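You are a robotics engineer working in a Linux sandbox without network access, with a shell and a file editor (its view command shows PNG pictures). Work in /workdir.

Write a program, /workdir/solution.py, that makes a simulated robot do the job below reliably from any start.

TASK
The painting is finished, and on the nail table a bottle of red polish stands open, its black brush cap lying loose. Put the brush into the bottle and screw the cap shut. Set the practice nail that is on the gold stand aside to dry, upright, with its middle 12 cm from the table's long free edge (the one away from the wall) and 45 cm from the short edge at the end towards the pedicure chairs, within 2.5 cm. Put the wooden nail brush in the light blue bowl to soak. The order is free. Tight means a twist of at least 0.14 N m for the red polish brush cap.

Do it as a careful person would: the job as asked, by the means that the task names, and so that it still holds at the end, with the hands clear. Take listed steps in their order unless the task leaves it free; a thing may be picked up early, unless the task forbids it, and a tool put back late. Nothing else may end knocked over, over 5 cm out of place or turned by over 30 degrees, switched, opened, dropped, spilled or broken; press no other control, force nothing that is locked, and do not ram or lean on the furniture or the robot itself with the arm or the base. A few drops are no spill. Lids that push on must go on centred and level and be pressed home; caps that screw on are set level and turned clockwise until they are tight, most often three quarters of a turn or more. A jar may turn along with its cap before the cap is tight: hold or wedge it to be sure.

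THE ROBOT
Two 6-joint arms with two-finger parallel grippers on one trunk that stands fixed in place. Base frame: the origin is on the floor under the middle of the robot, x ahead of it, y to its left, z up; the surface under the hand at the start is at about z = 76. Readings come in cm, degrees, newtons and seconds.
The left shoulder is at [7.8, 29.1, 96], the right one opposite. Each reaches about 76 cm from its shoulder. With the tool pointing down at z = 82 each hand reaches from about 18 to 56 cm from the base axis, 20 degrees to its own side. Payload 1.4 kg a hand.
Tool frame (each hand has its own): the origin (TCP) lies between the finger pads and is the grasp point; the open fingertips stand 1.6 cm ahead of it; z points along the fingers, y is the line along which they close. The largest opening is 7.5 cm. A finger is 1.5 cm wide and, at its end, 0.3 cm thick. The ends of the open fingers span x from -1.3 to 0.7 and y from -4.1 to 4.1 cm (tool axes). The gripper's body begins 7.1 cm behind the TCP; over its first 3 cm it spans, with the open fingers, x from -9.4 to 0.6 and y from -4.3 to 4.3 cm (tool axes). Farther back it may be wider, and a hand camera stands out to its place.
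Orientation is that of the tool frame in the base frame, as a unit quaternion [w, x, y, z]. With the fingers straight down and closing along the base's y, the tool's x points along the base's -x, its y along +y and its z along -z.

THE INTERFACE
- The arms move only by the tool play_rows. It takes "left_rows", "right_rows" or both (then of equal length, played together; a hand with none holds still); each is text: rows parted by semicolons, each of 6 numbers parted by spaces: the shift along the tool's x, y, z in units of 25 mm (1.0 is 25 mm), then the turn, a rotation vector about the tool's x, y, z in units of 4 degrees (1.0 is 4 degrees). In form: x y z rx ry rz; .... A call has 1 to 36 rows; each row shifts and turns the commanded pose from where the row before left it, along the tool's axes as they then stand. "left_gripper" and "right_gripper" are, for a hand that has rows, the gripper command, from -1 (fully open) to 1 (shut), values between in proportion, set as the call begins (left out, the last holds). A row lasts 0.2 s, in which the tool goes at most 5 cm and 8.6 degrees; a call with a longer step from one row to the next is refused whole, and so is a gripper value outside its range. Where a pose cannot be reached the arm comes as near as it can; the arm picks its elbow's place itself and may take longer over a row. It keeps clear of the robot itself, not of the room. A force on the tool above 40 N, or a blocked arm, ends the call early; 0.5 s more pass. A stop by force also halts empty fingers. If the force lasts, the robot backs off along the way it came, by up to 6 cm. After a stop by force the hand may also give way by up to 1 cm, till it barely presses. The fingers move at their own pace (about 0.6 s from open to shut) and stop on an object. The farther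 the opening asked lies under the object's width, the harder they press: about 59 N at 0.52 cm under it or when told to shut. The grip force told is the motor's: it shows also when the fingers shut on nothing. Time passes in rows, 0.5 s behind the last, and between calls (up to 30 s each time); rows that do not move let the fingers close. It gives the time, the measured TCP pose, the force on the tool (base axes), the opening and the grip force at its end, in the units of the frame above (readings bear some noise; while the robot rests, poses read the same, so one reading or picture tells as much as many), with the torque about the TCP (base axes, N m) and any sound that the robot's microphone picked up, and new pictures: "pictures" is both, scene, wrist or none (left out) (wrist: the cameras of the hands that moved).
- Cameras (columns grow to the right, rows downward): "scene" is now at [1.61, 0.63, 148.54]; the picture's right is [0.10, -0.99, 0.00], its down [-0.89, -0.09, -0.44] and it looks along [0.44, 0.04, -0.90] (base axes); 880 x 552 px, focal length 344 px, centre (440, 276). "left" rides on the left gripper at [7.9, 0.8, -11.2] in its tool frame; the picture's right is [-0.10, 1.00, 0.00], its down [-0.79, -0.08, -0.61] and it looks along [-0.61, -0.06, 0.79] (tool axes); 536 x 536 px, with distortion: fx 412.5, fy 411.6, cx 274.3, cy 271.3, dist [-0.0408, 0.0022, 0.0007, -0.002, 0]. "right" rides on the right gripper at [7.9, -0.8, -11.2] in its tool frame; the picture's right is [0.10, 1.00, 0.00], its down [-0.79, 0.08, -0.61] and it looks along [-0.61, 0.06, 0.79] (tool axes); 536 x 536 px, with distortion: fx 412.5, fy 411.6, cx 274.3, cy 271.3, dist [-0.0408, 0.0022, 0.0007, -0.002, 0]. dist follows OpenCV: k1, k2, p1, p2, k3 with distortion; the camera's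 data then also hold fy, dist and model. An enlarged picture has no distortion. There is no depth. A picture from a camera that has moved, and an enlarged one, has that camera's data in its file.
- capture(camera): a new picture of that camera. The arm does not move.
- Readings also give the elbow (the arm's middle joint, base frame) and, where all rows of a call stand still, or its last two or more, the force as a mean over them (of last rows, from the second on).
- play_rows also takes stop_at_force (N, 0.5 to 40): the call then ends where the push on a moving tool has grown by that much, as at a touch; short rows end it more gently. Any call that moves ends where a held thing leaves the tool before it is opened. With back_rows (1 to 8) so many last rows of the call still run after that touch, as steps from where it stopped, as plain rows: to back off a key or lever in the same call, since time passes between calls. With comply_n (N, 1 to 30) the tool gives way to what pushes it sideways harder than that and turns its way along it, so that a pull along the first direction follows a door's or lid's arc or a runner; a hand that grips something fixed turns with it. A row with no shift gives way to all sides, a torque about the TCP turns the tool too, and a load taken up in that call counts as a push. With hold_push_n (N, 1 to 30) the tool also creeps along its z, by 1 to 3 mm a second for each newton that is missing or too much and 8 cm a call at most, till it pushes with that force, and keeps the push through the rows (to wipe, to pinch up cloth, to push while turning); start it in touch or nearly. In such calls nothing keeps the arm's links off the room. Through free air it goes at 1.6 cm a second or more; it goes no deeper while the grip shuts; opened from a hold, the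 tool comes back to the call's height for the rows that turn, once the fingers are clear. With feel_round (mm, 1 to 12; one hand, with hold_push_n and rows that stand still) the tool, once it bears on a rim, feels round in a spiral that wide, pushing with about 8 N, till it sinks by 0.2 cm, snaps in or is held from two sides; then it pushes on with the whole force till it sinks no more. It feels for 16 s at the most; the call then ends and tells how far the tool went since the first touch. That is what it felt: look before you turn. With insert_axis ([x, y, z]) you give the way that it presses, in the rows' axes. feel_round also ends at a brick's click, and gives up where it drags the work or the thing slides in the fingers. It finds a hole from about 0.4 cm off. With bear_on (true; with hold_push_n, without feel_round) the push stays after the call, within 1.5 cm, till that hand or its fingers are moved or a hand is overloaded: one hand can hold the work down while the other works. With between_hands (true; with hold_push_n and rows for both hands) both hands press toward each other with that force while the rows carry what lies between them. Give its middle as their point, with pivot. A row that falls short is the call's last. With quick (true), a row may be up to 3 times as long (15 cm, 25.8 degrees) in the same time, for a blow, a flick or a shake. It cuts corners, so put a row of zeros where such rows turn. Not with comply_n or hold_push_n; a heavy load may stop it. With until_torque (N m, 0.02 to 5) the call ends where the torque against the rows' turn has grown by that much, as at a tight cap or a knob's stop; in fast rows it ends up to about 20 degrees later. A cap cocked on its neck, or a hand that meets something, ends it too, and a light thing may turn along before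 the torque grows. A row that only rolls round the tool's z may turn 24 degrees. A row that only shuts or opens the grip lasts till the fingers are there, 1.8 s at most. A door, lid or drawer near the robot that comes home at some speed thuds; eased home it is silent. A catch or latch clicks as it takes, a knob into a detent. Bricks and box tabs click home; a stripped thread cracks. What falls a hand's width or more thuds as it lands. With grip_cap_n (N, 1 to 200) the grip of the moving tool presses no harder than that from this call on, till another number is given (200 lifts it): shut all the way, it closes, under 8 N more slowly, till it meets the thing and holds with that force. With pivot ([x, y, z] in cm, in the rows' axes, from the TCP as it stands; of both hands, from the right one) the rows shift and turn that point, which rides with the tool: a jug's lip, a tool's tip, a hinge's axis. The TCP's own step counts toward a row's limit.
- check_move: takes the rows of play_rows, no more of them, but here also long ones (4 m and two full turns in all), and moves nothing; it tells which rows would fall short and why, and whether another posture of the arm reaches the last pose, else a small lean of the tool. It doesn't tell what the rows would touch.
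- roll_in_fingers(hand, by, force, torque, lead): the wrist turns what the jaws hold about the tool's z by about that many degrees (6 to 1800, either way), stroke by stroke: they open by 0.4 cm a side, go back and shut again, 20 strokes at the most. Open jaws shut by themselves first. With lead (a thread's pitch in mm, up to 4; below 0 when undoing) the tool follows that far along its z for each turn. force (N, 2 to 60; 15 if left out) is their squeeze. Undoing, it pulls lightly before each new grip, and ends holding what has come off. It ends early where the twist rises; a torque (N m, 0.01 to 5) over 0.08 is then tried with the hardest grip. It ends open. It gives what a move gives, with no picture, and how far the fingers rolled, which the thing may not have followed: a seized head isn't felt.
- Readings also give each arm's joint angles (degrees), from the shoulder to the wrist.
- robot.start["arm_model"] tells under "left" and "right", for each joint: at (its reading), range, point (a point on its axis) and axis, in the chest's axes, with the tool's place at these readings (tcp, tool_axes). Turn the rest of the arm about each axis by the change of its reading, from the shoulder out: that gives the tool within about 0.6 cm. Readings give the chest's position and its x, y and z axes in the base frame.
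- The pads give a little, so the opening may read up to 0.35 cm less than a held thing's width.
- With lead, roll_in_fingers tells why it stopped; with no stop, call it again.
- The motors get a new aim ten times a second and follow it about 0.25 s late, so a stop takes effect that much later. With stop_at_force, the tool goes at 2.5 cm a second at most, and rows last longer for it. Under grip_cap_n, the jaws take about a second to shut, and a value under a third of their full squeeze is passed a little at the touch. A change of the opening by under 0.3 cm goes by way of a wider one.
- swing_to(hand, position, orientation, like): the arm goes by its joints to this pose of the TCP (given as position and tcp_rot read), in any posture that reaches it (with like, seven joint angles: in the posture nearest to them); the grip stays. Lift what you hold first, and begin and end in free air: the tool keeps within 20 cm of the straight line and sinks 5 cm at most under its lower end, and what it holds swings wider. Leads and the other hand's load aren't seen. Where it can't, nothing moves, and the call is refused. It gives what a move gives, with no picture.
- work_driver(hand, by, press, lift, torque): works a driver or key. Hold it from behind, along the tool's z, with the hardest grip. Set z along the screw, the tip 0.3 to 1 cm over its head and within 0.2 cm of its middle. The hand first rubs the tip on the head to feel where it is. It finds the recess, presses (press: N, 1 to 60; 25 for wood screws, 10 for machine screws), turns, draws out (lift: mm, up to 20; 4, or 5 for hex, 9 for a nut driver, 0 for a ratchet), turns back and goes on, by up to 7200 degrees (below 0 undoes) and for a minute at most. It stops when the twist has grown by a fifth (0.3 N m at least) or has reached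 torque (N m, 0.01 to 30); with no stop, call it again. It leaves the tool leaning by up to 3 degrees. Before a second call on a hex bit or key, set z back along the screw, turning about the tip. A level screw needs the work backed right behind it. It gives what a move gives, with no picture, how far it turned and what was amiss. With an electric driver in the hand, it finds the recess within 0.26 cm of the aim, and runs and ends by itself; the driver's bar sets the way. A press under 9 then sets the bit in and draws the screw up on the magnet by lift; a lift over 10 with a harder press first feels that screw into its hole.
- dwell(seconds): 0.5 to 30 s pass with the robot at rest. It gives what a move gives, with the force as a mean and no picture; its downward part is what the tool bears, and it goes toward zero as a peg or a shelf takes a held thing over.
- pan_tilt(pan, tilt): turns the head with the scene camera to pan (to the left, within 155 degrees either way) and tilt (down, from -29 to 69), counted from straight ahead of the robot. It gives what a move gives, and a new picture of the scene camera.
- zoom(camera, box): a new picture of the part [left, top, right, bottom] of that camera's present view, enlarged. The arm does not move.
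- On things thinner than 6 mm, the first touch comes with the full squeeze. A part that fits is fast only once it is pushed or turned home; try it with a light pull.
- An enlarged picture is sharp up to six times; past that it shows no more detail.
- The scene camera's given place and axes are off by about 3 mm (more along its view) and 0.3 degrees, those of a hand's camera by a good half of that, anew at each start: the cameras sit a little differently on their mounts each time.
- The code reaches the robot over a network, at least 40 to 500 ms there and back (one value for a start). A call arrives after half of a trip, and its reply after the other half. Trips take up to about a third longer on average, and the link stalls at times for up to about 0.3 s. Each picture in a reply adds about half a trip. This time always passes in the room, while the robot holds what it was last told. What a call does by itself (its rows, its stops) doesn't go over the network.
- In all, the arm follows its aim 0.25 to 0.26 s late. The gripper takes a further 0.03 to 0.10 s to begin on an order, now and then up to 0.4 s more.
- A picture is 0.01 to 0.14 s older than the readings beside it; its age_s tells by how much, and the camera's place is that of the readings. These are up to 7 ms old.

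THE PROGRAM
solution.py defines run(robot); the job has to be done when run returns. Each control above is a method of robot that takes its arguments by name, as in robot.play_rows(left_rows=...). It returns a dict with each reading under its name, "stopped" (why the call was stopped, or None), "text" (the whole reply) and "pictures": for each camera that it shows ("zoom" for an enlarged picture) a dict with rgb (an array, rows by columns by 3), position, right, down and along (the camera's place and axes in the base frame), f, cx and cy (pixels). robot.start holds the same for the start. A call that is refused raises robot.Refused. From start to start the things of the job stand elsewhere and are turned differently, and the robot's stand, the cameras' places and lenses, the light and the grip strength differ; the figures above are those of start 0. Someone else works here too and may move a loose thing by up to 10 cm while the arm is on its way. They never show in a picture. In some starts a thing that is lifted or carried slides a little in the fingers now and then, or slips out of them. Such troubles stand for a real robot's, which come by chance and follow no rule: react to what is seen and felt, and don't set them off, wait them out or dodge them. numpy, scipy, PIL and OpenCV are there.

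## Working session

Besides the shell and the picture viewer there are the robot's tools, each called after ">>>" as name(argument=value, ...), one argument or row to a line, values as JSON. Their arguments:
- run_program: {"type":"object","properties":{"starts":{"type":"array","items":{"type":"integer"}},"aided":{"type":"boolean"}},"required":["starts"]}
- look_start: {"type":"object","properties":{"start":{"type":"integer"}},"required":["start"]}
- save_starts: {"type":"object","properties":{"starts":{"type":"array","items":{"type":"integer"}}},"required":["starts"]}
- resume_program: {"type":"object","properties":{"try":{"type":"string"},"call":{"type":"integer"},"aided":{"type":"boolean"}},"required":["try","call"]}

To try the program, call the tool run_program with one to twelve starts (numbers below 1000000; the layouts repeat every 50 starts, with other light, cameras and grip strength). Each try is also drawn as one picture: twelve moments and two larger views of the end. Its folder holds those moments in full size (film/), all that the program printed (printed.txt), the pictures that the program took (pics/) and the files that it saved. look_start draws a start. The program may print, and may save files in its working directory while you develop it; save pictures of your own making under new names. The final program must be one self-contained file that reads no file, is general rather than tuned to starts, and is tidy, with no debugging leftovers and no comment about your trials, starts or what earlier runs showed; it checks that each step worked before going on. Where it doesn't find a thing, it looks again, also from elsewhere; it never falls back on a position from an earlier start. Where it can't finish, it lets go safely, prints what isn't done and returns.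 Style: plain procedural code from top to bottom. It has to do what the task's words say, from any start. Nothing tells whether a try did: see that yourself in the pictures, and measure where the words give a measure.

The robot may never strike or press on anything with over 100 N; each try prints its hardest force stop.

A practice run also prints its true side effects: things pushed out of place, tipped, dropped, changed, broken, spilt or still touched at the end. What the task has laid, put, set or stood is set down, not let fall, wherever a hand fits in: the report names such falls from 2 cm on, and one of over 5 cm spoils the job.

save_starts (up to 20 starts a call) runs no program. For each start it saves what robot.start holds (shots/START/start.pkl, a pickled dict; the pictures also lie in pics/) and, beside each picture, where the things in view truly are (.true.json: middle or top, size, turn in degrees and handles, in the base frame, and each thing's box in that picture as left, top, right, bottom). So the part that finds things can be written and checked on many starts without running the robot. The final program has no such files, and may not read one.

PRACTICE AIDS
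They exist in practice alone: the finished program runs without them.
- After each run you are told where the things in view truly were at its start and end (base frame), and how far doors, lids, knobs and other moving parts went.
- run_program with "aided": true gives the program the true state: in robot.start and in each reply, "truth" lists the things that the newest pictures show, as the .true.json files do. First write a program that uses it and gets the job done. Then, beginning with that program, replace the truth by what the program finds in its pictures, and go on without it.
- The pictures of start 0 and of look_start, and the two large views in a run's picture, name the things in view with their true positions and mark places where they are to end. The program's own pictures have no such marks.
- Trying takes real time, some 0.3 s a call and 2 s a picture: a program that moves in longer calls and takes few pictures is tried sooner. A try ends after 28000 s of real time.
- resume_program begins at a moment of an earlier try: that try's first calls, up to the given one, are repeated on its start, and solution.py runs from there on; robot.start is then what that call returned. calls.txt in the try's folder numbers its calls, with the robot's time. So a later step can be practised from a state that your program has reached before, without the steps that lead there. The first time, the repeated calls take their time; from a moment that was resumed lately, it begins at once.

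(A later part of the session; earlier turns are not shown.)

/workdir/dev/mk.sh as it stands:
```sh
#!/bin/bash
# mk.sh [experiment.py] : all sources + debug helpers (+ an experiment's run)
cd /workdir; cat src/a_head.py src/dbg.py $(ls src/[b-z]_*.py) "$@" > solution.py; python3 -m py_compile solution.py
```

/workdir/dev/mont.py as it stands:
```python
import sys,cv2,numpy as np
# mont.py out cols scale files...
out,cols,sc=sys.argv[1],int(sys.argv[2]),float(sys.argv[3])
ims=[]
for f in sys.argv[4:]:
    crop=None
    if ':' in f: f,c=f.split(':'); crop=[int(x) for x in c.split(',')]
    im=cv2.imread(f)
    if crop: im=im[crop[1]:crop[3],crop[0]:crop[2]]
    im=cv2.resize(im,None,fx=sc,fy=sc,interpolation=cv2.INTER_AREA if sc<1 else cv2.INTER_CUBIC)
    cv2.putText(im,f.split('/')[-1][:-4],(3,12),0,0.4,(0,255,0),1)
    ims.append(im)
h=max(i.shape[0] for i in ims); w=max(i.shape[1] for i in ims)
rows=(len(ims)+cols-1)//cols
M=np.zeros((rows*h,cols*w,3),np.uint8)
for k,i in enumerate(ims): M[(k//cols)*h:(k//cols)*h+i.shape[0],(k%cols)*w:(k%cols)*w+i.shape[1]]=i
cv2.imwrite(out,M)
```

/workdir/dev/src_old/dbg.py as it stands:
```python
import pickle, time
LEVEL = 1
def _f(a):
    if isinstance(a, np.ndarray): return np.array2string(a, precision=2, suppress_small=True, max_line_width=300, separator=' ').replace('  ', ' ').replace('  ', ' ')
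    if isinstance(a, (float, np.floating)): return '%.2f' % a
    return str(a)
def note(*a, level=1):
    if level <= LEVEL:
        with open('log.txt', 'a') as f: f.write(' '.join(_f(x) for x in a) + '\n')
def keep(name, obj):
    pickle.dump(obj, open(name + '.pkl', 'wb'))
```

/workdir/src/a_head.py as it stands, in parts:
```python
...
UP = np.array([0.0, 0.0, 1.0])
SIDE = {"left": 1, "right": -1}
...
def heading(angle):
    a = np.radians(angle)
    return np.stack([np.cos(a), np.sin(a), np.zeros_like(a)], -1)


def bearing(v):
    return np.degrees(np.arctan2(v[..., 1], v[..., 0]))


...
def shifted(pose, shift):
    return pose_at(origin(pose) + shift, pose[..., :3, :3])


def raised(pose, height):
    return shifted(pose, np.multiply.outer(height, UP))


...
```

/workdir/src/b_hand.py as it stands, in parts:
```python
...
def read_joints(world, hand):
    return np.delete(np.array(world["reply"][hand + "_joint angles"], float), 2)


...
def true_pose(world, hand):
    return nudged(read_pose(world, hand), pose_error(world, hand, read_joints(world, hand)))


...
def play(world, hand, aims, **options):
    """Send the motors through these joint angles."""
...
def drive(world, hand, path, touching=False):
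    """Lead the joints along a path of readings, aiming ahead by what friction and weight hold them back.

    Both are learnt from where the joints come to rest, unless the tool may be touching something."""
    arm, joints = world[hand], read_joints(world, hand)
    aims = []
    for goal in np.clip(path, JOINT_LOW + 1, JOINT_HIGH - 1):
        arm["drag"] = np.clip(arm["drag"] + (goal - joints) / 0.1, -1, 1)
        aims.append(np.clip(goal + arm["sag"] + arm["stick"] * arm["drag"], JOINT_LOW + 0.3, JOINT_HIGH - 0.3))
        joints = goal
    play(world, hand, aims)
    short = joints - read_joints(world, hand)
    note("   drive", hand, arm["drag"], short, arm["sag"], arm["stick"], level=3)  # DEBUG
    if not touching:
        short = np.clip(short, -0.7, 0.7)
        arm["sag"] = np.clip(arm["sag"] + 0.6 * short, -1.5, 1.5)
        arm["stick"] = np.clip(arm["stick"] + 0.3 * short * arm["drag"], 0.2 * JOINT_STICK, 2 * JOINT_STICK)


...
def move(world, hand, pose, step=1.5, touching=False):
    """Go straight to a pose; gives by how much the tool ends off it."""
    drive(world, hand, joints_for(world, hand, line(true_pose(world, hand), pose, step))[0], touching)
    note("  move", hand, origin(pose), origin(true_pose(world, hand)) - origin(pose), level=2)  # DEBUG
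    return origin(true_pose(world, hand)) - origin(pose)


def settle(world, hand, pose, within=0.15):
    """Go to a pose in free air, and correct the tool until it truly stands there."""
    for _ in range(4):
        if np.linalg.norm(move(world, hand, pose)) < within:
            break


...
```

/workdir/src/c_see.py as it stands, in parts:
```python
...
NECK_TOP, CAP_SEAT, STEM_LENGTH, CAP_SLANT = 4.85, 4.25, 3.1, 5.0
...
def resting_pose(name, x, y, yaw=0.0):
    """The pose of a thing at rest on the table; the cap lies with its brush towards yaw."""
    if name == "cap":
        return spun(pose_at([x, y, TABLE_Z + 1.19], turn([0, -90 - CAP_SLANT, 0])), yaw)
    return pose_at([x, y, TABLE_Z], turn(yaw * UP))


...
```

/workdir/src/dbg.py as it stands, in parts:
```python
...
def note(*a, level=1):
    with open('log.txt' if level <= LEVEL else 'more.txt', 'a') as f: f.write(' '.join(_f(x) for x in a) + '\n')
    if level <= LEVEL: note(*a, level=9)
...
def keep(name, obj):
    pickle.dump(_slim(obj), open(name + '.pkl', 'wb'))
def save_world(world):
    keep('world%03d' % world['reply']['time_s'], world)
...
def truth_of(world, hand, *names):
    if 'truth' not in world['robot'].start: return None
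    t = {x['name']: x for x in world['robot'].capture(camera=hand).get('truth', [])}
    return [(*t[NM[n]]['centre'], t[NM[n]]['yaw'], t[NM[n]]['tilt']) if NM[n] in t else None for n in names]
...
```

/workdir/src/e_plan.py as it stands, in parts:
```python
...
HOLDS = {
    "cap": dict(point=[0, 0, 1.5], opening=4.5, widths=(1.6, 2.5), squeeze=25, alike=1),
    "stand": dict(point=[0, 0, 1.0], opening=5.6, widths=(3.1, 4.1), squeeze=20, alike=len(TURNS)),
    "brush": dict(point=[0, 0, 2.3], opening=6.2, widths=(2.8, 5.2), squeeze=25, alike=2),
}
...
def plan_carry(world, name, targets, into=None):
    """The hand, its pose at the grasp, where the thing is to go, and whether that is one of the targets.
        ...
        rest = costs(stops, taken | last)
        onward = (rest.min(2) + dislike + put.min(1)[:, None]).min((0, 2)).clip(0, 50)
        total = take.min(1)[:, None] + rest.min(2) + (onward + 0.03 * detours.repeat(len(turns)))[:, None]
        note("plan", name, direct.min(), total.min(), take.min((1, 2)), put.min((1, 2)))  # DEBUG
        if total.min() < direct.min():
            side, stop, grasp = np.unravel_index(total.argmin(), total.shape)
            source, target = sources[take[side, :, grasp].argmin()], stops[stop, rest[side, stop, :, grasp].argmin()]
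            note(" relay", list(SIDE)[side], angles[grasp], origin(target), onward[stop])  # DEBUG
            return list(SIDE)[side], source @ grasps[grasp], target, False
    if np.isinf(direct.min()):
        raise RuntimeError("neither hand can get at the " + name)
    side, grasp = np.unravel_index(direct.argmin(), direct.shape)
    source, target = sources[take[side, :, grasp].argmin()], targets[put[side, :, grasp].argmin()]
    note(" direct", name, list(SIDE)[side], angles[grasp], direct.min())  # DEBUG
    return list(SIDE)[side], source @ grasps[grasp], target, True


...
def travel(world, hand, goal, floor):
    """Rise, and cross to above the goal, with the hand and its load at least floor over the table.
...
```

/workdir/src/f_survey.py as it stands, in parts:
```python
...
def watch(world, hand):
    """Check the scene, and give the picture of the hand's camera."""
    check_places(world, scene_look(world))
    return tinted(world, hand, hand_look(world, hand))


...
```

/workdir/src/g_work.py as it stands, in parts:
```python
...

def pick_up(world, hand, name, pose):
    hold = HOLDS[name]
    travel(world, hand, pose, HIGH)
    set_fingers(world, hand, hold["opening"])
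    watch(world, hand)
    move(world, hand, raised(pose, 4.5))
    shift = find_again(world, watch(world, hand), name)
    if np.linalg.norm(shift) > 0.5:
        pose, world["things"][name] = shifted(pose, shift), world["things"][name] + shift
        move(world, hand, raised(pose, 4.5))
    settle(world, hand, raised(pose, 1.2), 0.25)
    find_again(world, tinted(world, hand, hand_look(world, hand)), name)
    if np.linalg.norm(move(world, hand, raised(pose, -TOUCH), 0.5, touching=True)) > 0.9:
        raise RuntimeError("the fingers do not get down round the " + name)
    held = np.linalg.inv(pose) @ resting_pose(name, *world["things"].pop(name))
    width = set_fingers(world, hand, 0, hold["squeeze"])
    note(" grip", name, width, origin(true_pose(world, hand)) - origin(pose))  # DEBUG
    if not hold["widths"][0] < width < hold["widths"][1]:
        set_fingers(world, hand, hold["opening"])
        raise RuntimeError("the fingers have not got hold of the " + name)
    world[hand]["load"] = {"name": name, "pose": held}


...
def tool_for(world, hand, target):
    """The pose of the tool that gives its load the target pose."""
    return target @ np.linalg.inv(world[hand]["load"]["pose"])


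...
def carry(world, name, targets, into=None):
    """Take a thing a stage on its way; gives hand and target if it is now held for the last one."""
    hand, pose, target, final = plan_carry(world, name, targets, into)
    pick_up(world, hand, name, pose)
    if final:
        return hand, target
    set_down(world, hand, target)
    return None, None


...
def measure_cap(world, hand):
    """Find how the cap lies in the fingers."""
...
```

```bash
cd /workdir && d=$(ls -d runs/* | tail -1); cut -c1-330 $d/log.txt | head -150
```

```text
survey | bottle [34. -6.5 5.3] 1.43 | cap [40.4 -15. 88.9] 1.14 | stand [56.2 -21.9 -7.4] 1.09 | brush [63.2 -3.3 169.6] 1.43 | bowl [40.2 -39.7 -0.7] 1.32 | pink bottle [54.8 -5.1 -2.1] 1.45 | coral bottle [60.9 -12.2 1.1] 1.25
look left 16 16 111.07 [-0.1 -0.04 0.13 -1.5 -0.02 -1.23] [-0.1 -0.04 0.13 -1.5 -0.02 -1.23]
look left 11 11 86.23 [0.22 -0.19 -0.3 0.08 0.23 0.24] [0.15 -0.28 -0.24 -1.31 1.08 -0.79]
look left 12 12 82.03 [-0.08 0.07 -0.06 0.73 -0.18 -0.54] [-0.12 0.07 -0.22 0.03 0.12 -2.23]
look left 13 13 103.29 [-0.16 -0.12 0.13 -0.05 0.01 -0.09] [-0.27 -0.22 0.24 -1.59 0.01 -1.37]
look right 14 13 83.47 [-0.09 -0.08 0.23 1.94 -0.65 -1.44] [-0.09 -0.08 0.23 1.94 -0.65 -1.44]
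look right 8 8 60.90 [0.03 -0.04 -0.29 -0.34 0.35 -0.33] [-0.07 -0.28 -0.08 1.61 0.28 -1.91]
look right 18 18 132.86 [-0.21 -0.06 0.01 -0.82 -0.21 0.39] [-0.26 -0.21 -0.04 1.29 0.41 -0.27]
look right 11 8 58.56 [0.06 0.08 0.08 -0.03 -0.19 0.07] [0.17 0.01 0.29 1.52 -0.9 -1.39]
 direct cap right [180. -33. 0.] 4.68
look right 6 6 43.77 [-0.11 -0.09 0.07 -0.1 0.68 -0.22] [0.33 -0.41 0.63 1.3 -0.62 -1.48]
look right 2 2 14.58 [0.08 -0.05 0.01 0.05 0.07 -0.03] [0.42 -0.51 0.64 1.37 -0.53 -1.47]
  again cap [0.07 -0.04 1.08] 0.72 2
  again cap [0.06 -0.04 0.98] 0.40 0
 grip cap 2.08 [0.07 0.07 0.15]
  travel right [(3.0, 0), (3.0, 4), (3.0, 8), (3.0, 12)]
 in hand [-0.11 -0.09 -0.01 0.3 -3.17 -0.31] [0.34 0.45] tilt 92.64 [(40.1, -15.1, 80.0, 1.0, 95)]
  travel right [(6.8, 0), (6.8, 4), (6.8, 8), (8.8, 12)]
look right 5 5 33.89 [0.21 -0.06 0.14 0.08 -0.07 -0.28] [0.07 -0.67 0.33 1.46 0.58 -0.56]
look right 6 6 47.12 [-0.06 0.02 -0. -0.04 -0.02 0.02] [0.02 -0.65 0.32 1.41 0.58 -0.55]
 hover 6 [(33.7, -6.3, 84.4, 174.0, 1), (33.9, -6.3, 78.4, 85.0, 0)]
  lower 2.90 [-0.14 -0. -0.13] [(33.6, -6.3, 83.1, 174.0, 0), (33.9, -6.3, 78.5, 85.0, 0)]
  lower 0.90 [0.04 0. 0.01] [(33.8, -6.2, 81.3, 174.0, 1), (33.9, -6.3, 78.4, 85.0, 0)]
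  lower -0.30 [0.73 0.67 1.1] [(34.6, -5.5, 81.3, 175.0, 3), (34.3, -5.9, 78.7, 86.0, 13)]
SETBACK 109.80 the brush does not go into the neck
  travel right [(8.0, 0), (8.0, 4), (8.0, 8), (8.0, 12)]
  travel right [(8.0, 0), (8.0, 4), (8.0, 8), (8.0, 12)]
look right 12 12 89.33 [-0.02 -0.21 -0.19 -0.11 0.04 -0.38] [0.17 -0.69 -0.71 1.15 1.09 -1.66]
 down [0.17 0.28 0.52]
survey | capped bottle [61.1 -12.2 -9.6] 0.55 | stand [56.2 -21.9 -7.6] 1.09 | brush [63.3 -3.3 169.6] 1.43 | bowl [40.2 -39.7 -1.] 1.25 | pink bottle [54.9 -5.1 -2.2] 1.45 | coral bottle [60.9 -12.2 1.] 1.25
strokes 15.60 right 40 62.93 90
look right 15 8 56.93 [0.21 0.02 0.21 0.16 -0.11 -0.07] [0.01 -0.73 0.26 1.83 0.2 -0.58]
  again capped bottle [0.02 -0.38 -2.14] 0.00 8
SETBACK 150.40 the capped bottle is not where it was seen
survey | stand [56.2 -21.9 -8.9] 1.12 | brush [63.3 -3.3 169.7] 1.43 | bowl [40.2 -39.7 -3.] 1.41 | pink bottle [54.8 -5.2 0.9] 1.45 | coral bottle [60.9 -12.2 -3.] 1.29 | capped bottle [61.1 -12.2 -17.7] 0.55
strokes 15.56 right 40 62.93 90
look right 18 11 75.96 [0.06 -0.01 0.01 0.1 0.05 -0.03] [0. -0.73 0.24 1.86 0.22 -0.54]
  again capped bottle [0.14 -0.18 7.3] 0.39 11
look right 5 5 34.89 [0.04 0. 0.02 0. -0. -0.01] [0.04 -0.79 0.26 1.83 0.22 -0.54]
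  again capped bottle [-0. -0.35 1.39] 1.07 5
STOP right stopped in row 8 (right hand): the arm was blocked; the commanded pose is now the measured one [] [12.8 58.5 57.3 36. 61.1 -43.8]
SETBACK 204.70 the right arm stopped short (stopped in row 8 (right hand): the arm was blocked; the commanded pose is now the measured one)
STOP right None ['right hand out of reach, approached as far as the arm can: row 1 (row 1: joint 4 at its end (1 is at the shoulder); short by 1.4 cm and 1.0 degrees)'] [-86.2 -2.5 88. 87.7 97.4 2.7]
SETBACK 219.30 the right arm stopped short (out of reach)
survey | stand [56.2 -21.9 -7.8] 1.12 | brush [63.3 -3.3 169.6] 1.43 | bowl [40.2 -39.7 -1.4] 1.32 | pink bottle [54.9 -5.1 0.5] 1.45 | coral bottle [60.8 -12.2 0.6] 1.25 | capped bottle [60.9 -12.1 -24.3] 0.55
strokes 15.51 right 40 63.01 90
look right 18 11 77.32 [0.04 0.01 -0.02 0.07 0.01 -0.02] [0.01 -0.71 0.23 1.86 0.19 -0.53]
  again capped bottle [0.1 -0.18 -9.98] 0.31 11
look right 4 4 26.62 [0.02 0.02 -0.01 0.01 -0.02 0.03] [0.04 -0.75 0.22 1.84 0.19 -0.5]
  again capped bottle [-0.06 -0.35 12.88] 1.14 4
STOP right stopped in row 8 (right hand): the arm was blocked; the commanded pose is now the measured one [] [12.5 58.2 57.7 35.9 60.6 -43.2]
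SETBACK 272.20 the right arm stopped short (stopped in row 8 (right hand): the arm was blocked; the commanded pose is now the measured one)
survey | capped bottle [61. -12.1 -13.6] 0.55 | stand [56.2 -21.9 -5.3] 1.09 | brush [63.3 -3.3 169.6] 1.43 | bowl [40.2 -39.7 1.] 1.29 | pink bottle [54.9 -5.2 0.6] 1.41 | coral bottle [60.8 -12.2 -5.8] 1.25
strokes 14.46 right 40 63.00 60
STOP right None ['right hand out of reach, approached as far as the arm can: row 1 (row 1: joint 4 at its end (1 is at the shoulder); short by 1.4 cm and 1.0 degrees)'] [-86.1 -2.9 88. 87.7 96.3 3.1]
SETBACK 283.30 the right arm stopped short (out of reach)
survey | stand [56.2 -21.9 -5.1] 1.09 | brush [63.2 -3.3 169.6] 1.43 | bowl [40.2 -39.7 -1.6] 1.29 | pink bottle [54.9 -5.2 1.7] 1.45 | coral bottle [60.8 -12.2 -0.7] 1.25 | capped bottle [61. -12.2 -15.8] 0.62
plan brush inf 17.01 [8.45 8.03] [inf 4.37]
 relay right [15. 40. 0.] [45. -20. 76.] 6.04
look right 14 6 45.23 [-0.01 -0.01 -0.04 0.08 -0.02 -0.05] [0.02 -0.44 -0.19 1.65 -0. -0.18]
look right 5 5 36.12 [0.06 -0.1 0.03 -0.01 -0.01 -0.06] [0.11 -0.61 -0.17 1.62 -0. -0.22]
  again brush [0.15 0.2 1.2] 0.55 5
  again brush [0.28 -0.05 -5.45] 0.65 0
 grip brush 3.56 [-0.04 0.06 -0.49]
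  travel right [(9.0, 0), (9.5, 4), (9.0, 8), (9.0, 12)]
look right 2 2 13.33 [0.21 0.06 -0.03 -0.01 -0.02 0.14] [0.69 -0.25 0.13 1.16 -0.5 -1.81]
 down [5.02 5.55 0.38]
STOP right stopped in row 1 (right hand): the force on the tool passed its limit at 40 N (the readings are from after the stop); the commanded pose is now the measured one [] [15.4 71.1 39.3 90.1 90.3 116.5]
SETBACK 376.40 the right arm stopped short (stopped in row 1 (right hand): the force on the tool passed its limit at 40 N (the readings are from after the stop); the commanded pose is now the measured one)
look left 16 16 125.37 [0.01 0.03 -0.03 -0.11 -0.05 0.14] [-0.13 -0.08 0.1 -1.6 0.03 -1.26]
look left 9 9 72.28 [0. 0.02 -0.06 -0.03 0.02 0.1] [0.15 -0.28 -0.28 -1.28 1.22 -0.78]
look left 12 12 82.78 [-0.06 -0.07 -0.01 0.14 -0.13 -0.2] [-0.15 0.04 -0.2 0.01 0.08 -2.23]
look left 11 11 88.25 [0. -0.05 0.05 -0.01 -0.02 -0.13] [-0.24 -0.25 0.24 -1.62 -0.02 -1.39]
look right 9 9 68.15 [-0.01 -0. 0.07 0.07 -0.03 -0.02] [-0.08 -0.03 0.19 1.91 -0.58 -1.45]
look right 10 10 81.31 [0.04 -0.01 0.04 0.03 -0.07 -0.08] [-0.02 -0.31 -0.13 1.71 0.34 -1.9]
look right 14 14 104.03 [-0.12 0.08 -0.07 -0.14 -0.11 0.23] [-0.24 -0.27 -0.1 1.34 0.46 -0.25]
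look right 8 7 48.78 [-0.01 -0.03 -0.06 0.03 -0.08 0.19] [0.2 -0.02 0.22 1.51 -0.91 -1.37]
survey | stand [56.2 -21.9 -2.7] 1.04 | brush [54. -13.6 69.2] 1.38 | bowl [40.2 -39.7 1.8] 1.34 | pink bottle [54.9 -5.2 1.1] 1.41 | coral bottle [60.8 -12.2 -4.6] 1.21
plan brush 9.59 12.98 [10.93 4.41] [inf 4.37]
 direct brush right [-15. 28. 0.] 9.59
look right 18 11 84.38 [0.04 -0.04 0.02 0. 0.01 -0.08] [0.02 -0.59 0.21 1.85 0.07 -0.79]
look right 7 7 48.41 [-0.03 0.11 -0.02 -0.01 0.02 0.12] [-0.01 -0.53 0.17 1.83 0.1 -0.64]
  again brush [-0.02 -0.09 -1.3] 1.67 7
look right 5 5 34.14 [-0.05 0.08 -0.05 -0.04 0.01 0.09] [-0.06 -0.5 0.13 1.8 0.1 -0.58]
  again brush [0. -0.03 -1.48] 1.64 5
 grip brush 3.54 [0.22 0.09 0.01]
  travel right [(8.0, 0), (8.0, 4), (8.0, 8), (8.0, 12)]
look right 3 3 16.84 [0.09 0.01 -0. 0.43 0.01 0.04] [0.1 -0.08 0.28 2.18 -1.58 -0.47]
 down [0.69 -0.19 1.02]
look left 17 17 134.01 [0.04 0.04 -0.02 -0.07 -0.01 0.2] [-0.11 -0.07 0.09 -1.57 0.02 -1.22]
look left 9 9 72.96 [-0.01 0.02 -0.01 -0.02 -0.01 0.01] [0.14 -0.27 -0.26 -1.28 1.19 -0.79]
look left 13 13 97.52 [-0.07 -0.05 -0.03 0.13 -0.11 -0.11] [-0.18 0.05 -0.21 0.05 0.06 -2.21]
look left 12 11 88.77 [-0.01 -0.03 0.04 -0. 0.01 -0.13] [-0.26 -0.24 0.25 -1.61 -0. -1.39]
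look right 13 12 91.41 [-0.04 -0.02 0.05 0.09 -0.05 0.] [-0.12 -0.05 0.2 2.02 -0.61 -1.34]
look right 9 9 73.32 [0.06 -0.01 0.02 0. -0.03 -0.11] [-0.03 -0.31 -0.16 1.76 0.29 -1.87]
look right 12 12 88.59 [-0.09 0.13 -0.03 -0.16 -0.08 0.2] [-0.23 -0.21 -0.06 1.28 0.45 -0.23]
look right 12 9 70.05 [-0.02 -0.05 -0.01 -0.06 -0.01 0.1] [0.17 -0.04 0.27 1.47 -0.87 -1.41]
survey | stand [56.2 -21.9 -8.] 1.15 | brush [41.3 -40.9 167.5] 1.12 | bowl [40.2 -39.7 -1.9] 1.36 | pink bottle [54.8 -5.2 0.8] 1.45 | coral bottle [60.8 -12.2 -0.7] 1.29
 direct stand right [0. 28. 0.] 3.71
look right 22 14 107.99 [0.03 0.04 0.05 -0.01 0.06 -0.02] [0.06 -0.58 0.31 2.01 -0.1 -0.97]
look right 12 11 83.50 [-0. 0.05 0. -0. -0.03 0.04] [0.07 -0.59 0.29 2.01 -0.12 -0.91]
  again stand [-0.08 0.06 -3.5] 1.38 11
look right 3 2 15.14 [-0.02 0.03 0.01 -0. 0.01 0.04] [0.06 -0.58 0.29 2.01 -0.12 -0.91]
  again stand [-0.08 0.05 10.94] 1.15 2
 grip stand 3.62 [0.06 -0.07 0.08]
  travel right [(10.0, 0), (8.5, 4), (8.5, 8), (8.5, 12)]
 down [-0.87 -1.24 0.34]
look left 17 17 135.13 [0.03 0.03 0. -0.03 0. 0.22] [-0.11 -0.08 0.11 -1.55 0.02 -1.18]
look left 9 9 73.05 [0. 0.02 -0.01 0.01 -0.01 -0.01] [0.14 -0.27 -0.26 -1.25 1.15 -0.78]
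look left 12 12 88.33 [-0.02 -0. -0.03 0.03 -0.03 -0.08] [-0.14 0.09 -0.22 0. 0.1 -2.2]
look left 11 11 88.91 [0. -0.05 0.04 -0.04 -0.02 -0.11] [-0.24 -0.26 0.25 -1.66 -0.01 -1.36]
look right 12 11 84.52 [-0.03 -0.01 0.05 0.07 -0.05 -0.02] [-0.12 -0.06 0.2 2. -0.61 -1.36]
look right 8 8 64.79 [0.02 -0.03 0.03 -0.01 0.01 -0.1] [-0.06 -0.33 -0.14 1.71 0.36 -1.85]
look right 12 12 88.99 [-0.1 0.1 -0.02 -0.15 -0.06 0.17] [-0.25 -0.24 -0.05 1.25 0.47 -0.25]
look right 13 10 78.76 [-0.02 -0.03 0.01 0.01 -0.01 0.06] [0.16 -0.02 0.3 1.52 -0.84 -1.43]
survey | stand [34.2 13.8 -1.8] 1.20 | brush [41.5 -41. 168.1] 1.22 | bowl [40.2 -39.7 -0.6] 1.25 | pink bottle [54.9 -5.2 0.3] 1.45 | coral bottle [60.8 -12.2 -0.4] 1.25
 direct stand left [0. 0. 0.] 3.19
look left 6 6 46.36 [-0.14 0.15 0.02 0.01 0.01 0.11] [-0.35 -0.25 0.27 -1.59 0.16 -1.15]
look left 3 3 23.48 [-0.05 0.06 0.05 -0.02 -0.01 0.02] [-0.3 -0.14 0.31 -1.61 0.18 -1.13]
  again stand [-0.04 -0. -8.38] 1.35 3
look left 4 4 31.77 [-0.01 0. -0.01 0.01 -0.01 0.03] [-0.29 -0.11 0.3 -1.62 0.18 -1.1]
  again stand [-0.04 0. 8.25] 1.28 4
 grip stand 3.65 [0.11 0. 0.09]
  travel left [(2.0, 0), (2.0, 4), (2.0, 8), (2.0, 12)]
 down [-0.69 -0.01 0.31]
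survey | stand [34.8 14.8 -0.3] 1.17 | brush [41.5 -41. 167.9] 1.22 | bowl [40.2 -39.7 -0.8] 1.41 | pink bottle [54.9 -5.2 0.5] 1.41 | coral bottle [60.8 -12.2 0.6] 1.25 | capped bottle [61. -12.2 -29.7] 0.55
```

```bash
cd /workdir && d=runs/020_start28; grep -n -B7 -A1 "^ down" $d/more.txt | cut -c1-200 | sed -n 1,52p; grep -n -A8 "lower -0.30" $d/more.txt | cut -c1-200
```

```text
113-look right 12 12 89.33 [-0.02 -0.21 -0.19 -0.11 0.04 -0.38] [0.17 -0.69 -0.71 1.15 1.09 -1.66]
114-   drive right [1. 1. 1. -1. 1. -1.] [-0.13 -0.33 -0.54 0.86 0.26 -0.19] [0.2 0.03 -0.25 -0.27 0.43 0.33] [0.12 0.92 0.51 0.34 0.46 0.18]
115-  move right [38.36 5.84 79.28] [-0.17 0.03 -0.48]
116-   drive right [-0.44 -1. -1. 1. 1. -1.] [0.16 -0.01 -0.44 0.67 0.06 0.34] [0.11 -0.17 -0.58 0.15 0.58 0.22] [0.08 0.82 0.35 0.13 0.54 0.24]
117-  move right [38.36 5.84 79.28] [0.07 -0.04 -0.17]
118-   drive right [1. 1. -1. -1. 1. 1.] [-0.02 0.25 0.64 -0.25 -0.34 -0.12] [0.21 -0.17 -0.84 0.56 0.62 0.42] [0.06 0.82 0.48 0.34 0.55 0.13]
119-  move right [38.36 5.84 77.58] [0.17 0.28 0.52]
120: down [0.17 0.28 0.52]
121-   drive right [0.18 -1. -1. 1. 1. -0.25] [0.12 0.29 0.39 -0.35 -0.67 -0.02] [0.21 -0.17 -0.84 0.56 0.62 0.42] [0.06 0.82 0.48 0.34 0.55 0.13]
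--
289-  move right [45. -20. 79.8] [5.33 5.26 -1.17]
290-   drive right [-1. 1. -1. -1. -1. -1.] [0.07 0.96 0.18 -1.9 -0.31 0.3] [0.52 0.67 -0.09 0.39 -1.3 0.05] [0.15 1.1 0.6 0.06 0.56 0.26]
291-  move right [45. -20. 79.8] [5.16 5.32 -1.2]
292-   drive right [-1. 1. -1. -1. -1. 1.] [0.07 0.99 0.13 -1.7 -0.31 -0.1] [0.57 1.09 0.02 -0.03 -1.49 0.23] [0.13 1.1 0.55 0.27 0.56 0.17]
293-  move right [45. -20. 79.8] [5.2 5.36 -1.23]
294-   drive right [-1. 1. -1. -1. -1. 0.] [0.09 2.16 1.19 -1.7 0.49 0.1] [0.61 1.5 0.1 -0.45 -1.5 0.17] [0.11 1.1 0.51 0.48 0.56 0.14]
295-  move right [45. -20. 78.1] [5.02 5.55 0.38]
296: down [5.02 5.55 0.38]
297-STOP right stopped in row 1 (right hand): the force on the tool passed its limit at 40 N (the readings are from after the stop); the commanded pose is now the measured one [] [15.4 71.1 39.3 90.1 
--
372-   bare pink bottle 0.00
373-   bare coral bottle 0.00
374-look right 3 3 16.84 [0.09 0.01 -0. 0.43 0.01 0.04] [0.1 -0.08 0.28 2.18 -1.58 -0.47]
375-   drive right [-0.04 1. 1. -1. 1. -1.] [-0. -0.4 -0.18 1.12 0.16 -0.2] [-0.23 -0.57 -1.02 1.5 -0.18 0.06] [0.12 0.62 0.62 0.06 0.56 0.05]
376-  move right [40.18 -39.69 81.] [0.25 0.01 -0.13]
377-   drive right [-0.23 1. 1. -1. 1. -1.] [0.08 1.29 0.73 -0.47 0.19 -0.1] [-0.23 -0.81 -1.13 1.5 -0.09 -0.06] [0.12 0.5 0.56 0.06 0.56 0.11]
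378-  move right [40.18 -39.69 78.9] [0.69 -0.19 1.02]
379: down [0.69 -0.19 1.02]
380-   drive right [-0.38 -1. -1. 1. 0.01 -0.92] [-0.01 0.55 -0.23 2.14 -0.1 -0.02] [-0.23 -0.81 -1.13 1.5 -0.09 -0.06] [0.12 0.5 0.56 0.06 0.56 0.11]
--
457-  move right [35.69 14.8 79.24] [-1.18 -1.7 -1.26]
458-   drive right [0.64 -1. 1. 0.13 -1. 1.] [-0.04 -0.22 -1.55 1.5 -0.1 -0.2] [0.19 -0.08 -0.25 1.08 -1.15 0.19] [0.17 0.32 0.34 0.06 0.56 0.22]
459-  move right [35.69 14.8 79.24] [-1.18 -1.66 -1.17]
460-   drive right [0.3 -1. -1. 1. -1. -0.97] [-0.03 -2.02 3.75 -1.5 -0. 0.] [0.16 -0.21 -0.67 1.5 -1.21 0.07] [0.17 0.39 0.13 0.08 0.56 0.16]
461-  move right [35.69 14.8 79.24] [-1.08 -1.4 -0.44]
462-   drive right [0.28 1. 1. -1. -0.68 -0.6] [0.1 -0.02 1.35 -0.63 0.1 0.04] [0.14 -0.63 -0.25 1.08 -1.21 0.08] [0.16 0.6 0.09 0.06 0.56 0.16]
463-  move right [35.69 14.8 77.54] [-0.87 -1.24 0.34]
464: down [-0.87 -1.24 0.34]
465-   drive right [-0.79 -1. 1. 1. -0.69 -1.] [-0.11 1.27 -2.95 2.5 0.1 0.02] [0.14 -0.63 -0.25 1.08 -1.21 0.08] [0.16 0.6 0.09 0.06 0.56 0.16]
--
540-  move left [35.35 15. 79.1] [-0.73 -0.11 -0.02]
541-   drive left [1. -1. 1. -0.17 0.29 1.] [-0.1 -0.15 0.16 -0.32 0.08 0.4] [0.7 0.43 -0.88 0.75 -0.22 1.5] [0.24 0.48 0.54 0.39 0.18 0.5]
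542-  move left [35.35 15. 79.1] [-0.91 -0.15 -0.01]
543-   drive left [-0.05 -1. 1. -1. 1. 1.] [-0. 0.15 -0.24 0.28 0.08 0.4] [0.64 0.34 -0.78 0.56 -0.17 1.5] [0.21 0.52 0.58 0.4 0.19 0.5]
544-  move left [35.35 15. 79.1] [-0.85 -0.14 -0.01]
545-   drive left [0.32 1. 1. -1. 0.96 1.] [0.14 0.59 0.13 -0.33 -0.42 0.6] [0.64 0.44 -0.93 0.73 -0.12 1.5] [0.21 0.48 0.51 0.32 0.21 0.5]
546-  move left [35.35 15. 77.4] [-0.69 -0.01 0.31]
547: down [-0.69 -0.01 0.31]
548-   drive left [-1. -1. -1. 1. 0.7 -0.28] [0.07 -0.01 0.68 -0.49 -0.23 -0.33] [0.64 0.44 -0.93 0.73 -0.12 1.5] [0.21 0.48 0.51 0.32 0.21 0.5]
98:  lower -0.30 [0.73 0.67 1.1] [(34.6, -5.5, 81.3, 175.0, 3), (34.3, -5.9, 78.7, 86.0, 13)]
99-   drive right [-0.32 -1. -1. 1. 1. 0.75] [0.08 -0.29 0.02 -0.59 0.11 0.1] [0.14 -0.19 0.19 -0.29 -0.03 0.31] [0.15 0.66 0.29 0.33 0.22 0.14]
100-  move right [34. -7.23 87.23] [-0.18 -0.11 -0.23]
101-SETBACK 109.80 the brush does not go into the neck
102-  travel right [(8.0, 0), (8.0, 4), (8.0, 8), (8.0, 12)]
103-   drive right [-0.96 -0.41 -1. 1. 0.44 -0.4] [0.04 0.07 -0.05 -0.08 -0.06 -0.02] [0.19 -0.36 0.2 -0.64 0.04 0.37] [0.14 0.75 0.29 0.16 0.26 0.16]
104-  travel right [(8.0, 0), (8.0, 4), (8.0, 8), (8.0, 12)]
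105-   drive right [1. 1. -1. 1. 1. -1.] [-0.02 0.59 -1.28 1.37 0.76 -0.06] [0.21 -0.32 0.17 -0.69 0.01 0.37] [0.13 0.74 0.3 0.13 0.25 0.16]
106-   bare bottle 0.00
```

View /workdir/runs/020_start28/film.png

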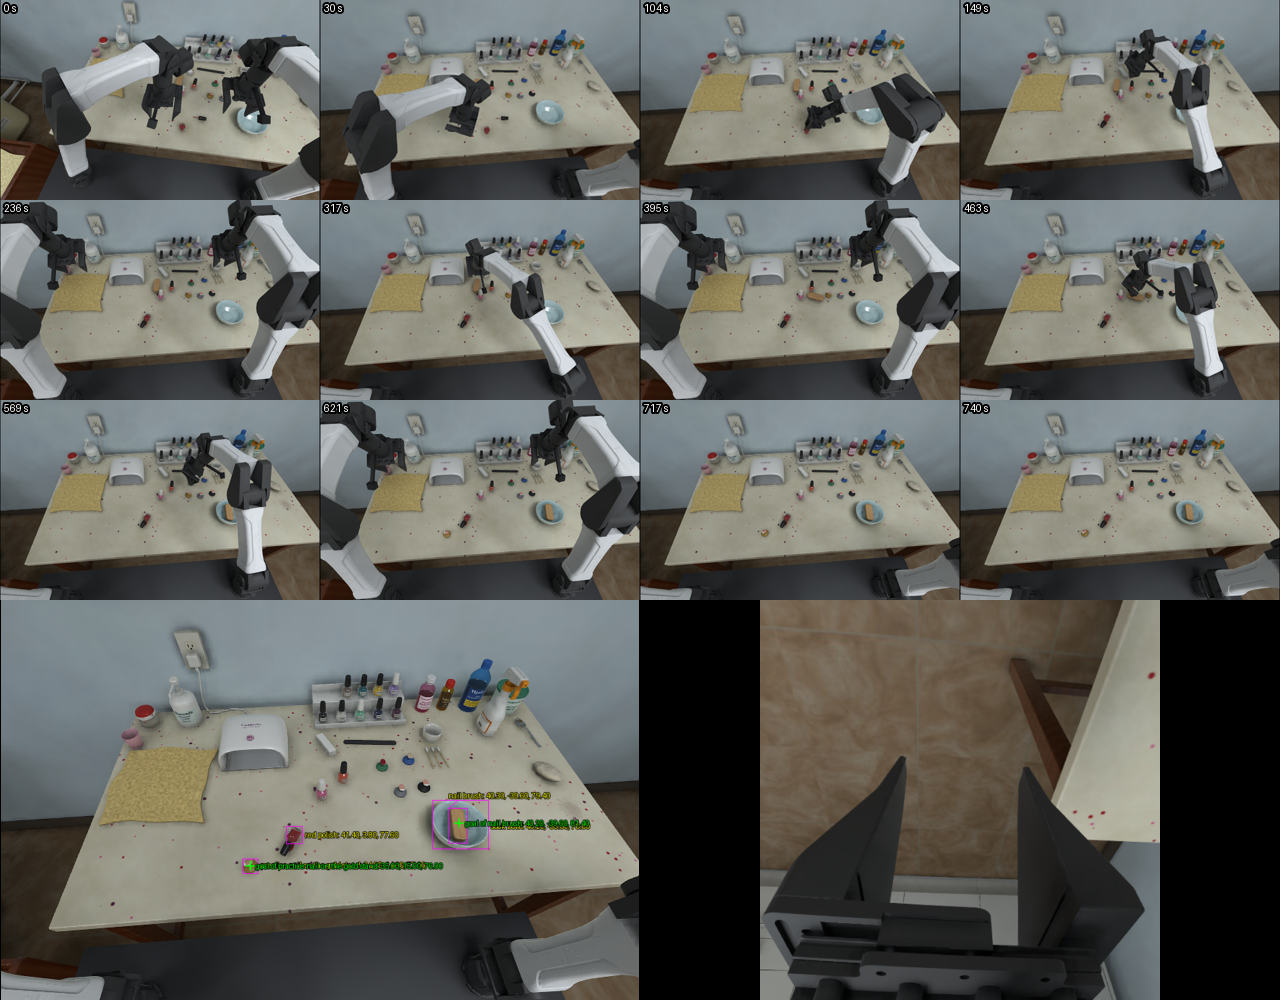

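```bash
cd /workdir && python3 - <<'E'
s=open('src/e_plan.py').read()
s=s.replace("source @ grasps[grasp], target,","source, grasps[grasp], target,")
open('src/e_plan.py','w').write(s)
s=open('src/g_work.py').read()
s=s.replace('''def pick_up(world, hand, name, pose):
    hold = HOLDS[name]
''','''def pick_up(world, hand, name, source, grasp):
    hold, pose = HOLDS[name], source @ grasp
''').replace('''    held = np.linalg.inv(pose) @ resting_pose(name, *world["things"].pop(name))
''','''    del world["things"][name]
''').replace('''"pose": held}''','''"pose": np.linalg.inv(grasp)}''').replace('''    hand, pose, target, final = plan_carry(world, name, targets, into)
    pick_up(world, hand, name, pose)''','''    hand, source, grasp, target, final = plan_carry(world, name, targets, into)
    pick_up(world, hand, name, source, grasp)''')
open('src/g_work.py','w').write(s)
s=open('src/b_hand.py').read()
s=s.replace('''    note("   drive", hand, arm["drag"], short, arm["sag"], arm["stick"], level=3)  # DEBUG
''','''    note("   drive", hand, arm["drag"], short, arm["sag"], arm["stick"], level=3)  # DEBUG
    trace(world, hand, touching, path)  # DEBUG
''')
open('src/b_hand.py','w').write(s)
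s=open('src/dbg.py').read()
s=s.replace("def save_world",'''def trace(world, hand, touching, path):
    with open('trace.txt', 'a') as f: f.write(' '.join('%.3f' % v for v in [SIDE[hand], touching, bool(world[hand].get('load')), abs(path[-1] - path[0]).max(), *read_joints(world, hand), *world[hand]['aim'], *world[hand]['drag']]) + '\\n')
def save_world''')
open('src/dbg.py','w').write(s)
E
cat > dev/e5.py <<'E'
def put_cap_on(world, hand, seat):
    travel(world, hand, true_pose(world, hand), 3)
    measure_cap(world, hand)
    entry = NECK_TOP - CAP_SEAT + STEM_LENGTH
    pose = tool_for(world, hand, seat)
    travel(world, hand, raised(pose, entry + 1.5), NECK_TOP + 1.5)
    watch(world, hand)
    settle(world, hand, raised(pose, entry + 0.6))
    p = watch(world, hand)
    world['robot'].zoom(camera=hand,box=[130,0,430,300])
    settle(world, hand, raised(pose, entry + 0.3), 0.1)
    for height in (entry - 0.8,1.6, 1.2):
        miss = move(world, hand, raised(pose, height), 0.25)
        note("  lower", height, miss, truth_of(world, hand, "cap", "bottle"))
    world['robot'].zoom(camera=hand,box=[130,0,430,300])
    world['pose']=pose; world['seat']=seat
    play(world,hand,[world[hand]['aim']])
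    keep('w',world)
    raise SystemExit
_run=run
def run(robot):
    try: _run(robot)
    except SystemExit: pass
E
dev/mk.sh dev/e5.py
```

```text
(no output)
```

>>> run_program(
  starts=[28],
  aided=true,
)

```text
start 28: the program ran to its end; ended at 105 s after 65 calls; force stops 0; side effects: polish red cap is still touched; picture: runs/021_start28/film.png
truly, at the start (base frame, cm): red polish middle [33.9, -6.3, 78.4], turned 85.0 degrees; practice nail on the gold stand middle [55.9, -21.6, 77.3], turned -172.0 degrees; nail table top [60.5, -12.5, 76.0], turned 0.0 degrees; nail brush middle [63.1, -3.1, 77.7], turned -10.0 degrees; soak bowl middle [40.2, -39.6, 78.8], turned -28.0 degrees; red polish brush cap middle [40.3, -15.1, 77.1], turned 0.0 degrees; practice nail on the grey stand middle [54.7, -28.5, 77.3], turned 0.0 degrees; pink polish brush cap middle [55.0, -5.0, 80.2], turned -90.0 degrees; coral polish brush cap middle [61.0, -12.0, 80.2], turned -70.0 degrees; practice nail on the black stand middle [55.9, -36.0, 77.3], turned 0.0 degrees; pink polish middle [55.0, -5.0, 78.4], turned -90.0 degrees; coral polish middle [61.0, -12.0, 78.4], turned -70.0 degrees; practice nail on the green stand middle [65.0, -25.0, 77.3], turned 0.0 degrees; practice nail on the blue stand middle [67.0, -34.0, 77.3], turned 0.0 degrees
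truly, at the end (base frame, cm): red polish middle [33.9, -6.3, 78.4], turned 85.0 degrees; nail table top [60.5, -12.5, 76.0], turned 0.0 degrees; nail brush middle [63.1, -3.1, 77.7], turned -10.0 degrees; soak bowl middle [40.2, -39.6, 78.8], turned -28.0 degrees; red polish brush cap middle [33.7, -6.2, 81.8], turned 178.0 degrees; pink polish brush cap middle [55.0, -5.0, 80.2], turned -90.0 degrees; pink polish middle [55.0, -5.0, 78.4], turned -90.0 degrees; coral polish brush cap middle [61.0, -12.0, 80.2], turned -70.0 degrees; coral polish middle [61.0, -12.0, 78.4], turned -70.0 degrees; practice nail on the green stand middle [65.0, -25.0, 77.3], turned 0.0 degrees; practice nail on the black stand middle [55.9, -36.0, 77.3], turned 0.0 degrees; white buffer block middle [75.0, -8.0, 77.2], turned 25.0 degrees; nail lamp key middle [71.0, 15.0, 85.9], slid to -0.0 (shut 0.0, open 0.2); practice nail on the blue stand middle [67.0, -34.0, 77.3], turned 0.0 degrees
truly, parts that move: nail lamp key slides from 0 (shut) to 2 (open) mm: -0 at the start, -0 to -0 on the way, -0 at the end
```

```bash
cd /workdir && d=$(ls -d runs/* | tail -1); tail -4 $d/log.txt; tail -3 $d/calls.txt | cut -c1-100; python3 dev/mont.py pics/a.png 3 1 $(ls $d/pics/*zoom.png | tail -3)
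```

```text
look right 6 6 47.76 [-0.02 0.01 -0.02 -0.02 0.01 0.01] [0.02 -0.69 0.32 1.42 0.56 -0.51]
  lower 2.90 [0.07 0.11 0.04] [(33.9, -6.1, 83.4, 178.0, 2), (33.9, -6.3, 78.4, 85.0, 0)]
  lower 1.60 [0.09 -0.01 0.05] [(33.8, -6.1, 82.1, 178.0, 2), (33.9, -6.3, 78.4, 85.0, 0)]
  lower 1.20 [-0.1 0.05 0.13] [(33.7, -6.2, 81.8, 178.0, 2), (33.9, -6.3, 78.4, 85.0, 0)]
63 103.7 s capture
64 104.0 s zoom
65 104.9 s play_rows
```

View /workdir/pics/a.png

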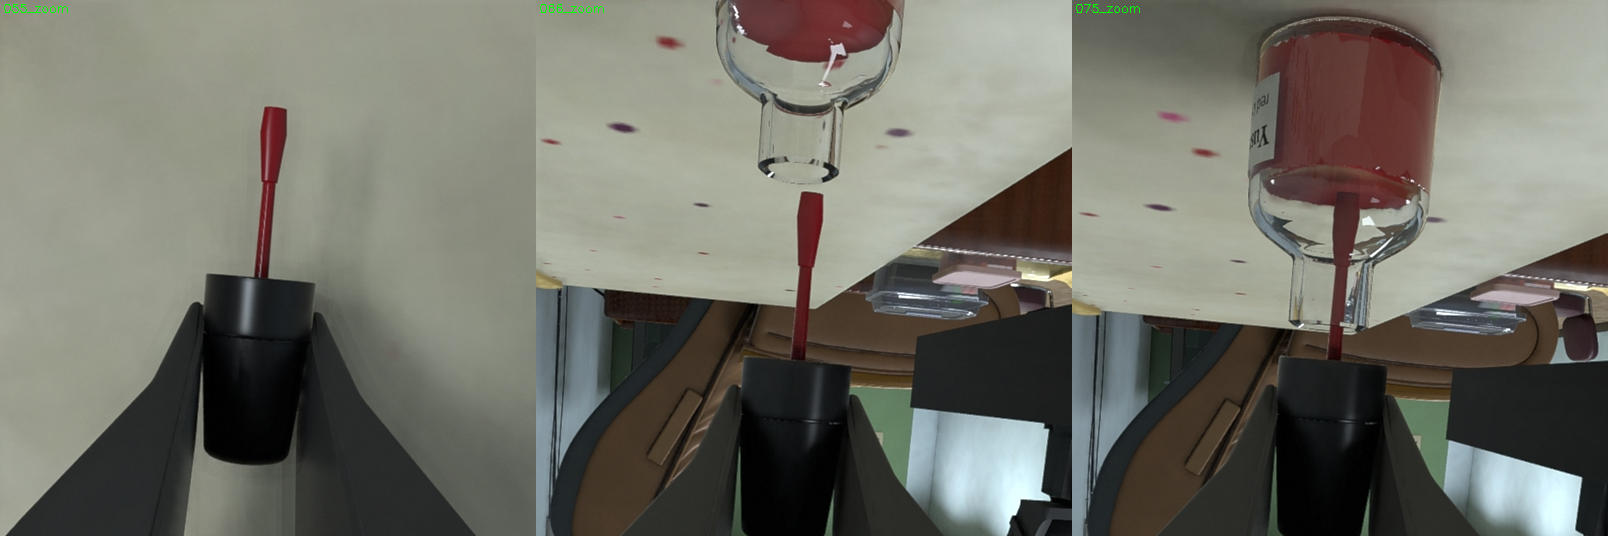

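```bash
cd /workdir && cat > dev/e6.py <<'E'
def run(robot):
    world=pickle.load(open('/workdir/runs/021_start28/w.pkl','rb')); world['robot']=robot; hand='right'
    pose=world['pose']; fwd=heading(bearing(pose[:3,2])); left=np.cross(UP,fwd); note(fwd)
    def show(tag,miss,pic=False):
        t=truth_of(world,hand,'cap','bottle'); note(tag,np.array([miss@fwd,miss@left,miss[2]]),t)
        if pic: robot.zoom(camera=hand,box=[190,100,370,280])
    for height in (0.9,0.75,0.6,0.45,0.3,0.15,0):
        show(height,move(world, hand, raised(pose, height), 0.1,touching=True),height in(.75,.45,.15))
    for a in np.arange(0,720,90):
        d=0.3*(np.cos(np.radians(a))*-fwd+np.sin(np.radians(a))*left)
        show('c%d'%a,move(world, hand, shifted(pose, d), 0.15,touching=True)+d,a in(0,90))
    show('end',move(world, hand, pose, 0.15,touching=True),True)
    show('up',move(world, hand, raised(pose,2), 0.15,touching=True))
E
dev/mk.sh dev/e6.py
```

```text
(no output)
```

>>> resume_program(
  try="021_start28",
  call=65,
  aided=true,
)

```text
start 28: the program ran to its end; ended at 142 s after 40 calls; force stops 0; side effects: polish red cap is still touched; picture: runs/022_start28/film.png
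truly, at the start (base frame, cm): red polish middle [33.9, -6.3, 78.4], turned 85.0 degrees; practice nail on the gold stand middle [55.9, -21.6, 77.3], turned -172.0 degrees; nail table top [60.5, -12.5, 76.0], turned 0.0 degrees; nail brush middle [63.1, -3.1, 77.7], turned -10.0 degrees; soak bowl middle [40.2, -39.6, 78.8], turned -28.0 degrees; red polish brush cap middle [40.3, -15.1, 77.1], turned 0.0 degrees; practice nail on the grey stand middle [54.7, -28.5, 77.3], turned 0.0 degrees; pink polish brush cap middle [55.0, -5.0, 80.2], turned -90.0 degrees; coral polish brush cap middle [61.0, -12.0, 80.2], turned -70.0 degrees; practice nail on the black stand middle [55.9, -36.0, 77.3], turned 0.0 degrees; pink polish middle [55.0, -5.0, 78.4], turned -90.0 degrees; coral polish middle [61.0, -12.0, 78.4], turned -70.0 degrees; practice nail on the green stand middle [65.0, -25.0, 77.3], turned 0.0 degrees; practice nail on the blue stand middle [67.0, -34.0, 77.3], turned 0.0 degrees
truly, at the end (base frame, cm): red polish middle [34.0, -6.1, 78.5], turned 84.0 degrees; nail table top [60.5, -12.5, 76.0], turned 0.0 degrees; nail brush middle [63.1, -3.1, 77.7], turned -10.0 degrees; soak bowl middle [40.2, -39.6, 78.8], turned -28.0 degrees; red polish brush cap middle [33.8, -6.3, 82.4], turned 178.0 degrees; pink polish brush cap middle [55.0, -5.0, 80.2], turned -90.0 degrees; pink polish middle [55.0, -5.0, 78.4], turned -90.0 degrees; coral polish brush cap middle [61.0, -12.0, 80.2], turned -70.0 degrees; coral polish middle [61.0, -12.0, 78.4], turned -70.0 degrees; practice nail on the grey stand middle [54.7, -28.5, 77.3], turned 0.0 degrees; practice nail on the green stand middle [65.0, -25.0, 77.3], turned 0.0 degrees; practice nail on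 the black stand middle [55.9, -36.0, 77.3], turned 0.0 degrees; white buffer block middle [75.0, -8.0, 77.2], turned 25.0 degrees; nail lamp key middle [71.0, 15.0, 85.9], slid to -0.0 (shut 0.0, open 0.2); practice nail on the blue stand middle [67.0, -34.0, 77.3], turned 0.0 degrees
truly, parts that move: nail lamp key slides from 0 (shut) to 2 (open) mm: -0 at the start, -0 to -0 on the way, -0 at the end
```

```bash
cd /workdir && d=$(ls -d runs/* | tail -1); cat $d/log.txt; python3 dev/mont.py pics/a.png 3 0.7 $(ls $d/pics/*zoom.png | tail -6)
```

```text
[-0.08 1. 0.]
0.90 [-0.11 0.1 -0.17] [(33.6, -6.2, 81.2, 178.0, 2), (33.9, -6.3, 78.5, 85.0, 0)]
0.75 [-0.01 0.02 0.02] [(33.7, -6.2, 81.3, 178.0, 2), (33.9, -6.3, 78.4, 85.0, 0)]
0.60 [0.11 0.05 0.02] [(33.8, -6.1, 81.1, 178.0, 2), (33.9, -6.3, 78.4, 85.0, 0)]
0.45 [0.02 -0.05 0.14] [(33.8, -6.1, 81.1, 178.0, 2), (33.9, -6.3, 78.5, 85.0, 0)]
0.30 [0.09 -0.08 0.31] [(33.8, -6.1, 81.1, 178.0, 2), (33.9, -6.3, 78.5, 85.0, 1)]
0.15 [0.14 -0.11 0.44] [(33.8, -6.0, 81.1, 178.0, 1), (33.9, -6.2, 78.5, 85.0, 1)]
0 [0.19 -0.1 0.6] [(33.8, -5.9, 81.1, 178.0, 1), (33.9, -6.2, 78.5, 85.0, 1)]
c0 [-0.03 -0.11 0.57] [(33.8, -6.1, 81.1, 179.0, 1), (33.9, -6.3, 78.5, 85.0, 0)]
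c90 [0.18 -0.01 0.59] [(33.8, -6.0, 81.1, 178.0, 1), (33.9, -6.2, 78.4, 85.0, 0)]
c180 [0.41 -0.2 0.64] [(34.0, -5.8, 81.2, 178.0, 1), (34.0, -6.1, 78.5, 84.0, 3)]
c270 [0.21 -0.29 0.58] [(33.9, -5.8, 81.1, 178.0, 1), (34.0, -6.2, 78.5, 84.0, 1)]
c360 [-0.03 -0.19 0.62] [(33.9, -6.1, 81.1, 179.0, 1), (33.9, -6.3, 78.5, 84.0, 2)]
c450 [0.17 -0.05 0.61] [(33.9, -6.0, 81.1, 178.0, 1), (33.9, -6.2, 78.4, 84.0, 0)]
c540 [0.51 -0.25 0.65] [(34.0, -5.7, 81.2, 178.0, 1), (34.0, -6.0, 78.5, 84.0, 4)]
c630 [0.19 -0.29 0.57] [(34.0, -5.9, 81.1, 178.0, 1), (34.0, -6.1, 78.5, 84.0, 1)]
end [0.33 -0.19 0.57] [(34.0, -5.8, 81.1, 178.0, 0), (34.0, -6.1, 78.4, 84.0, 0)]
up [-0.06 0.01 -0.04] [(33.8, -6.3, 82.4, 178.0, 2), (34.0, -6.1, 78.5, 84.0, 0)]
```

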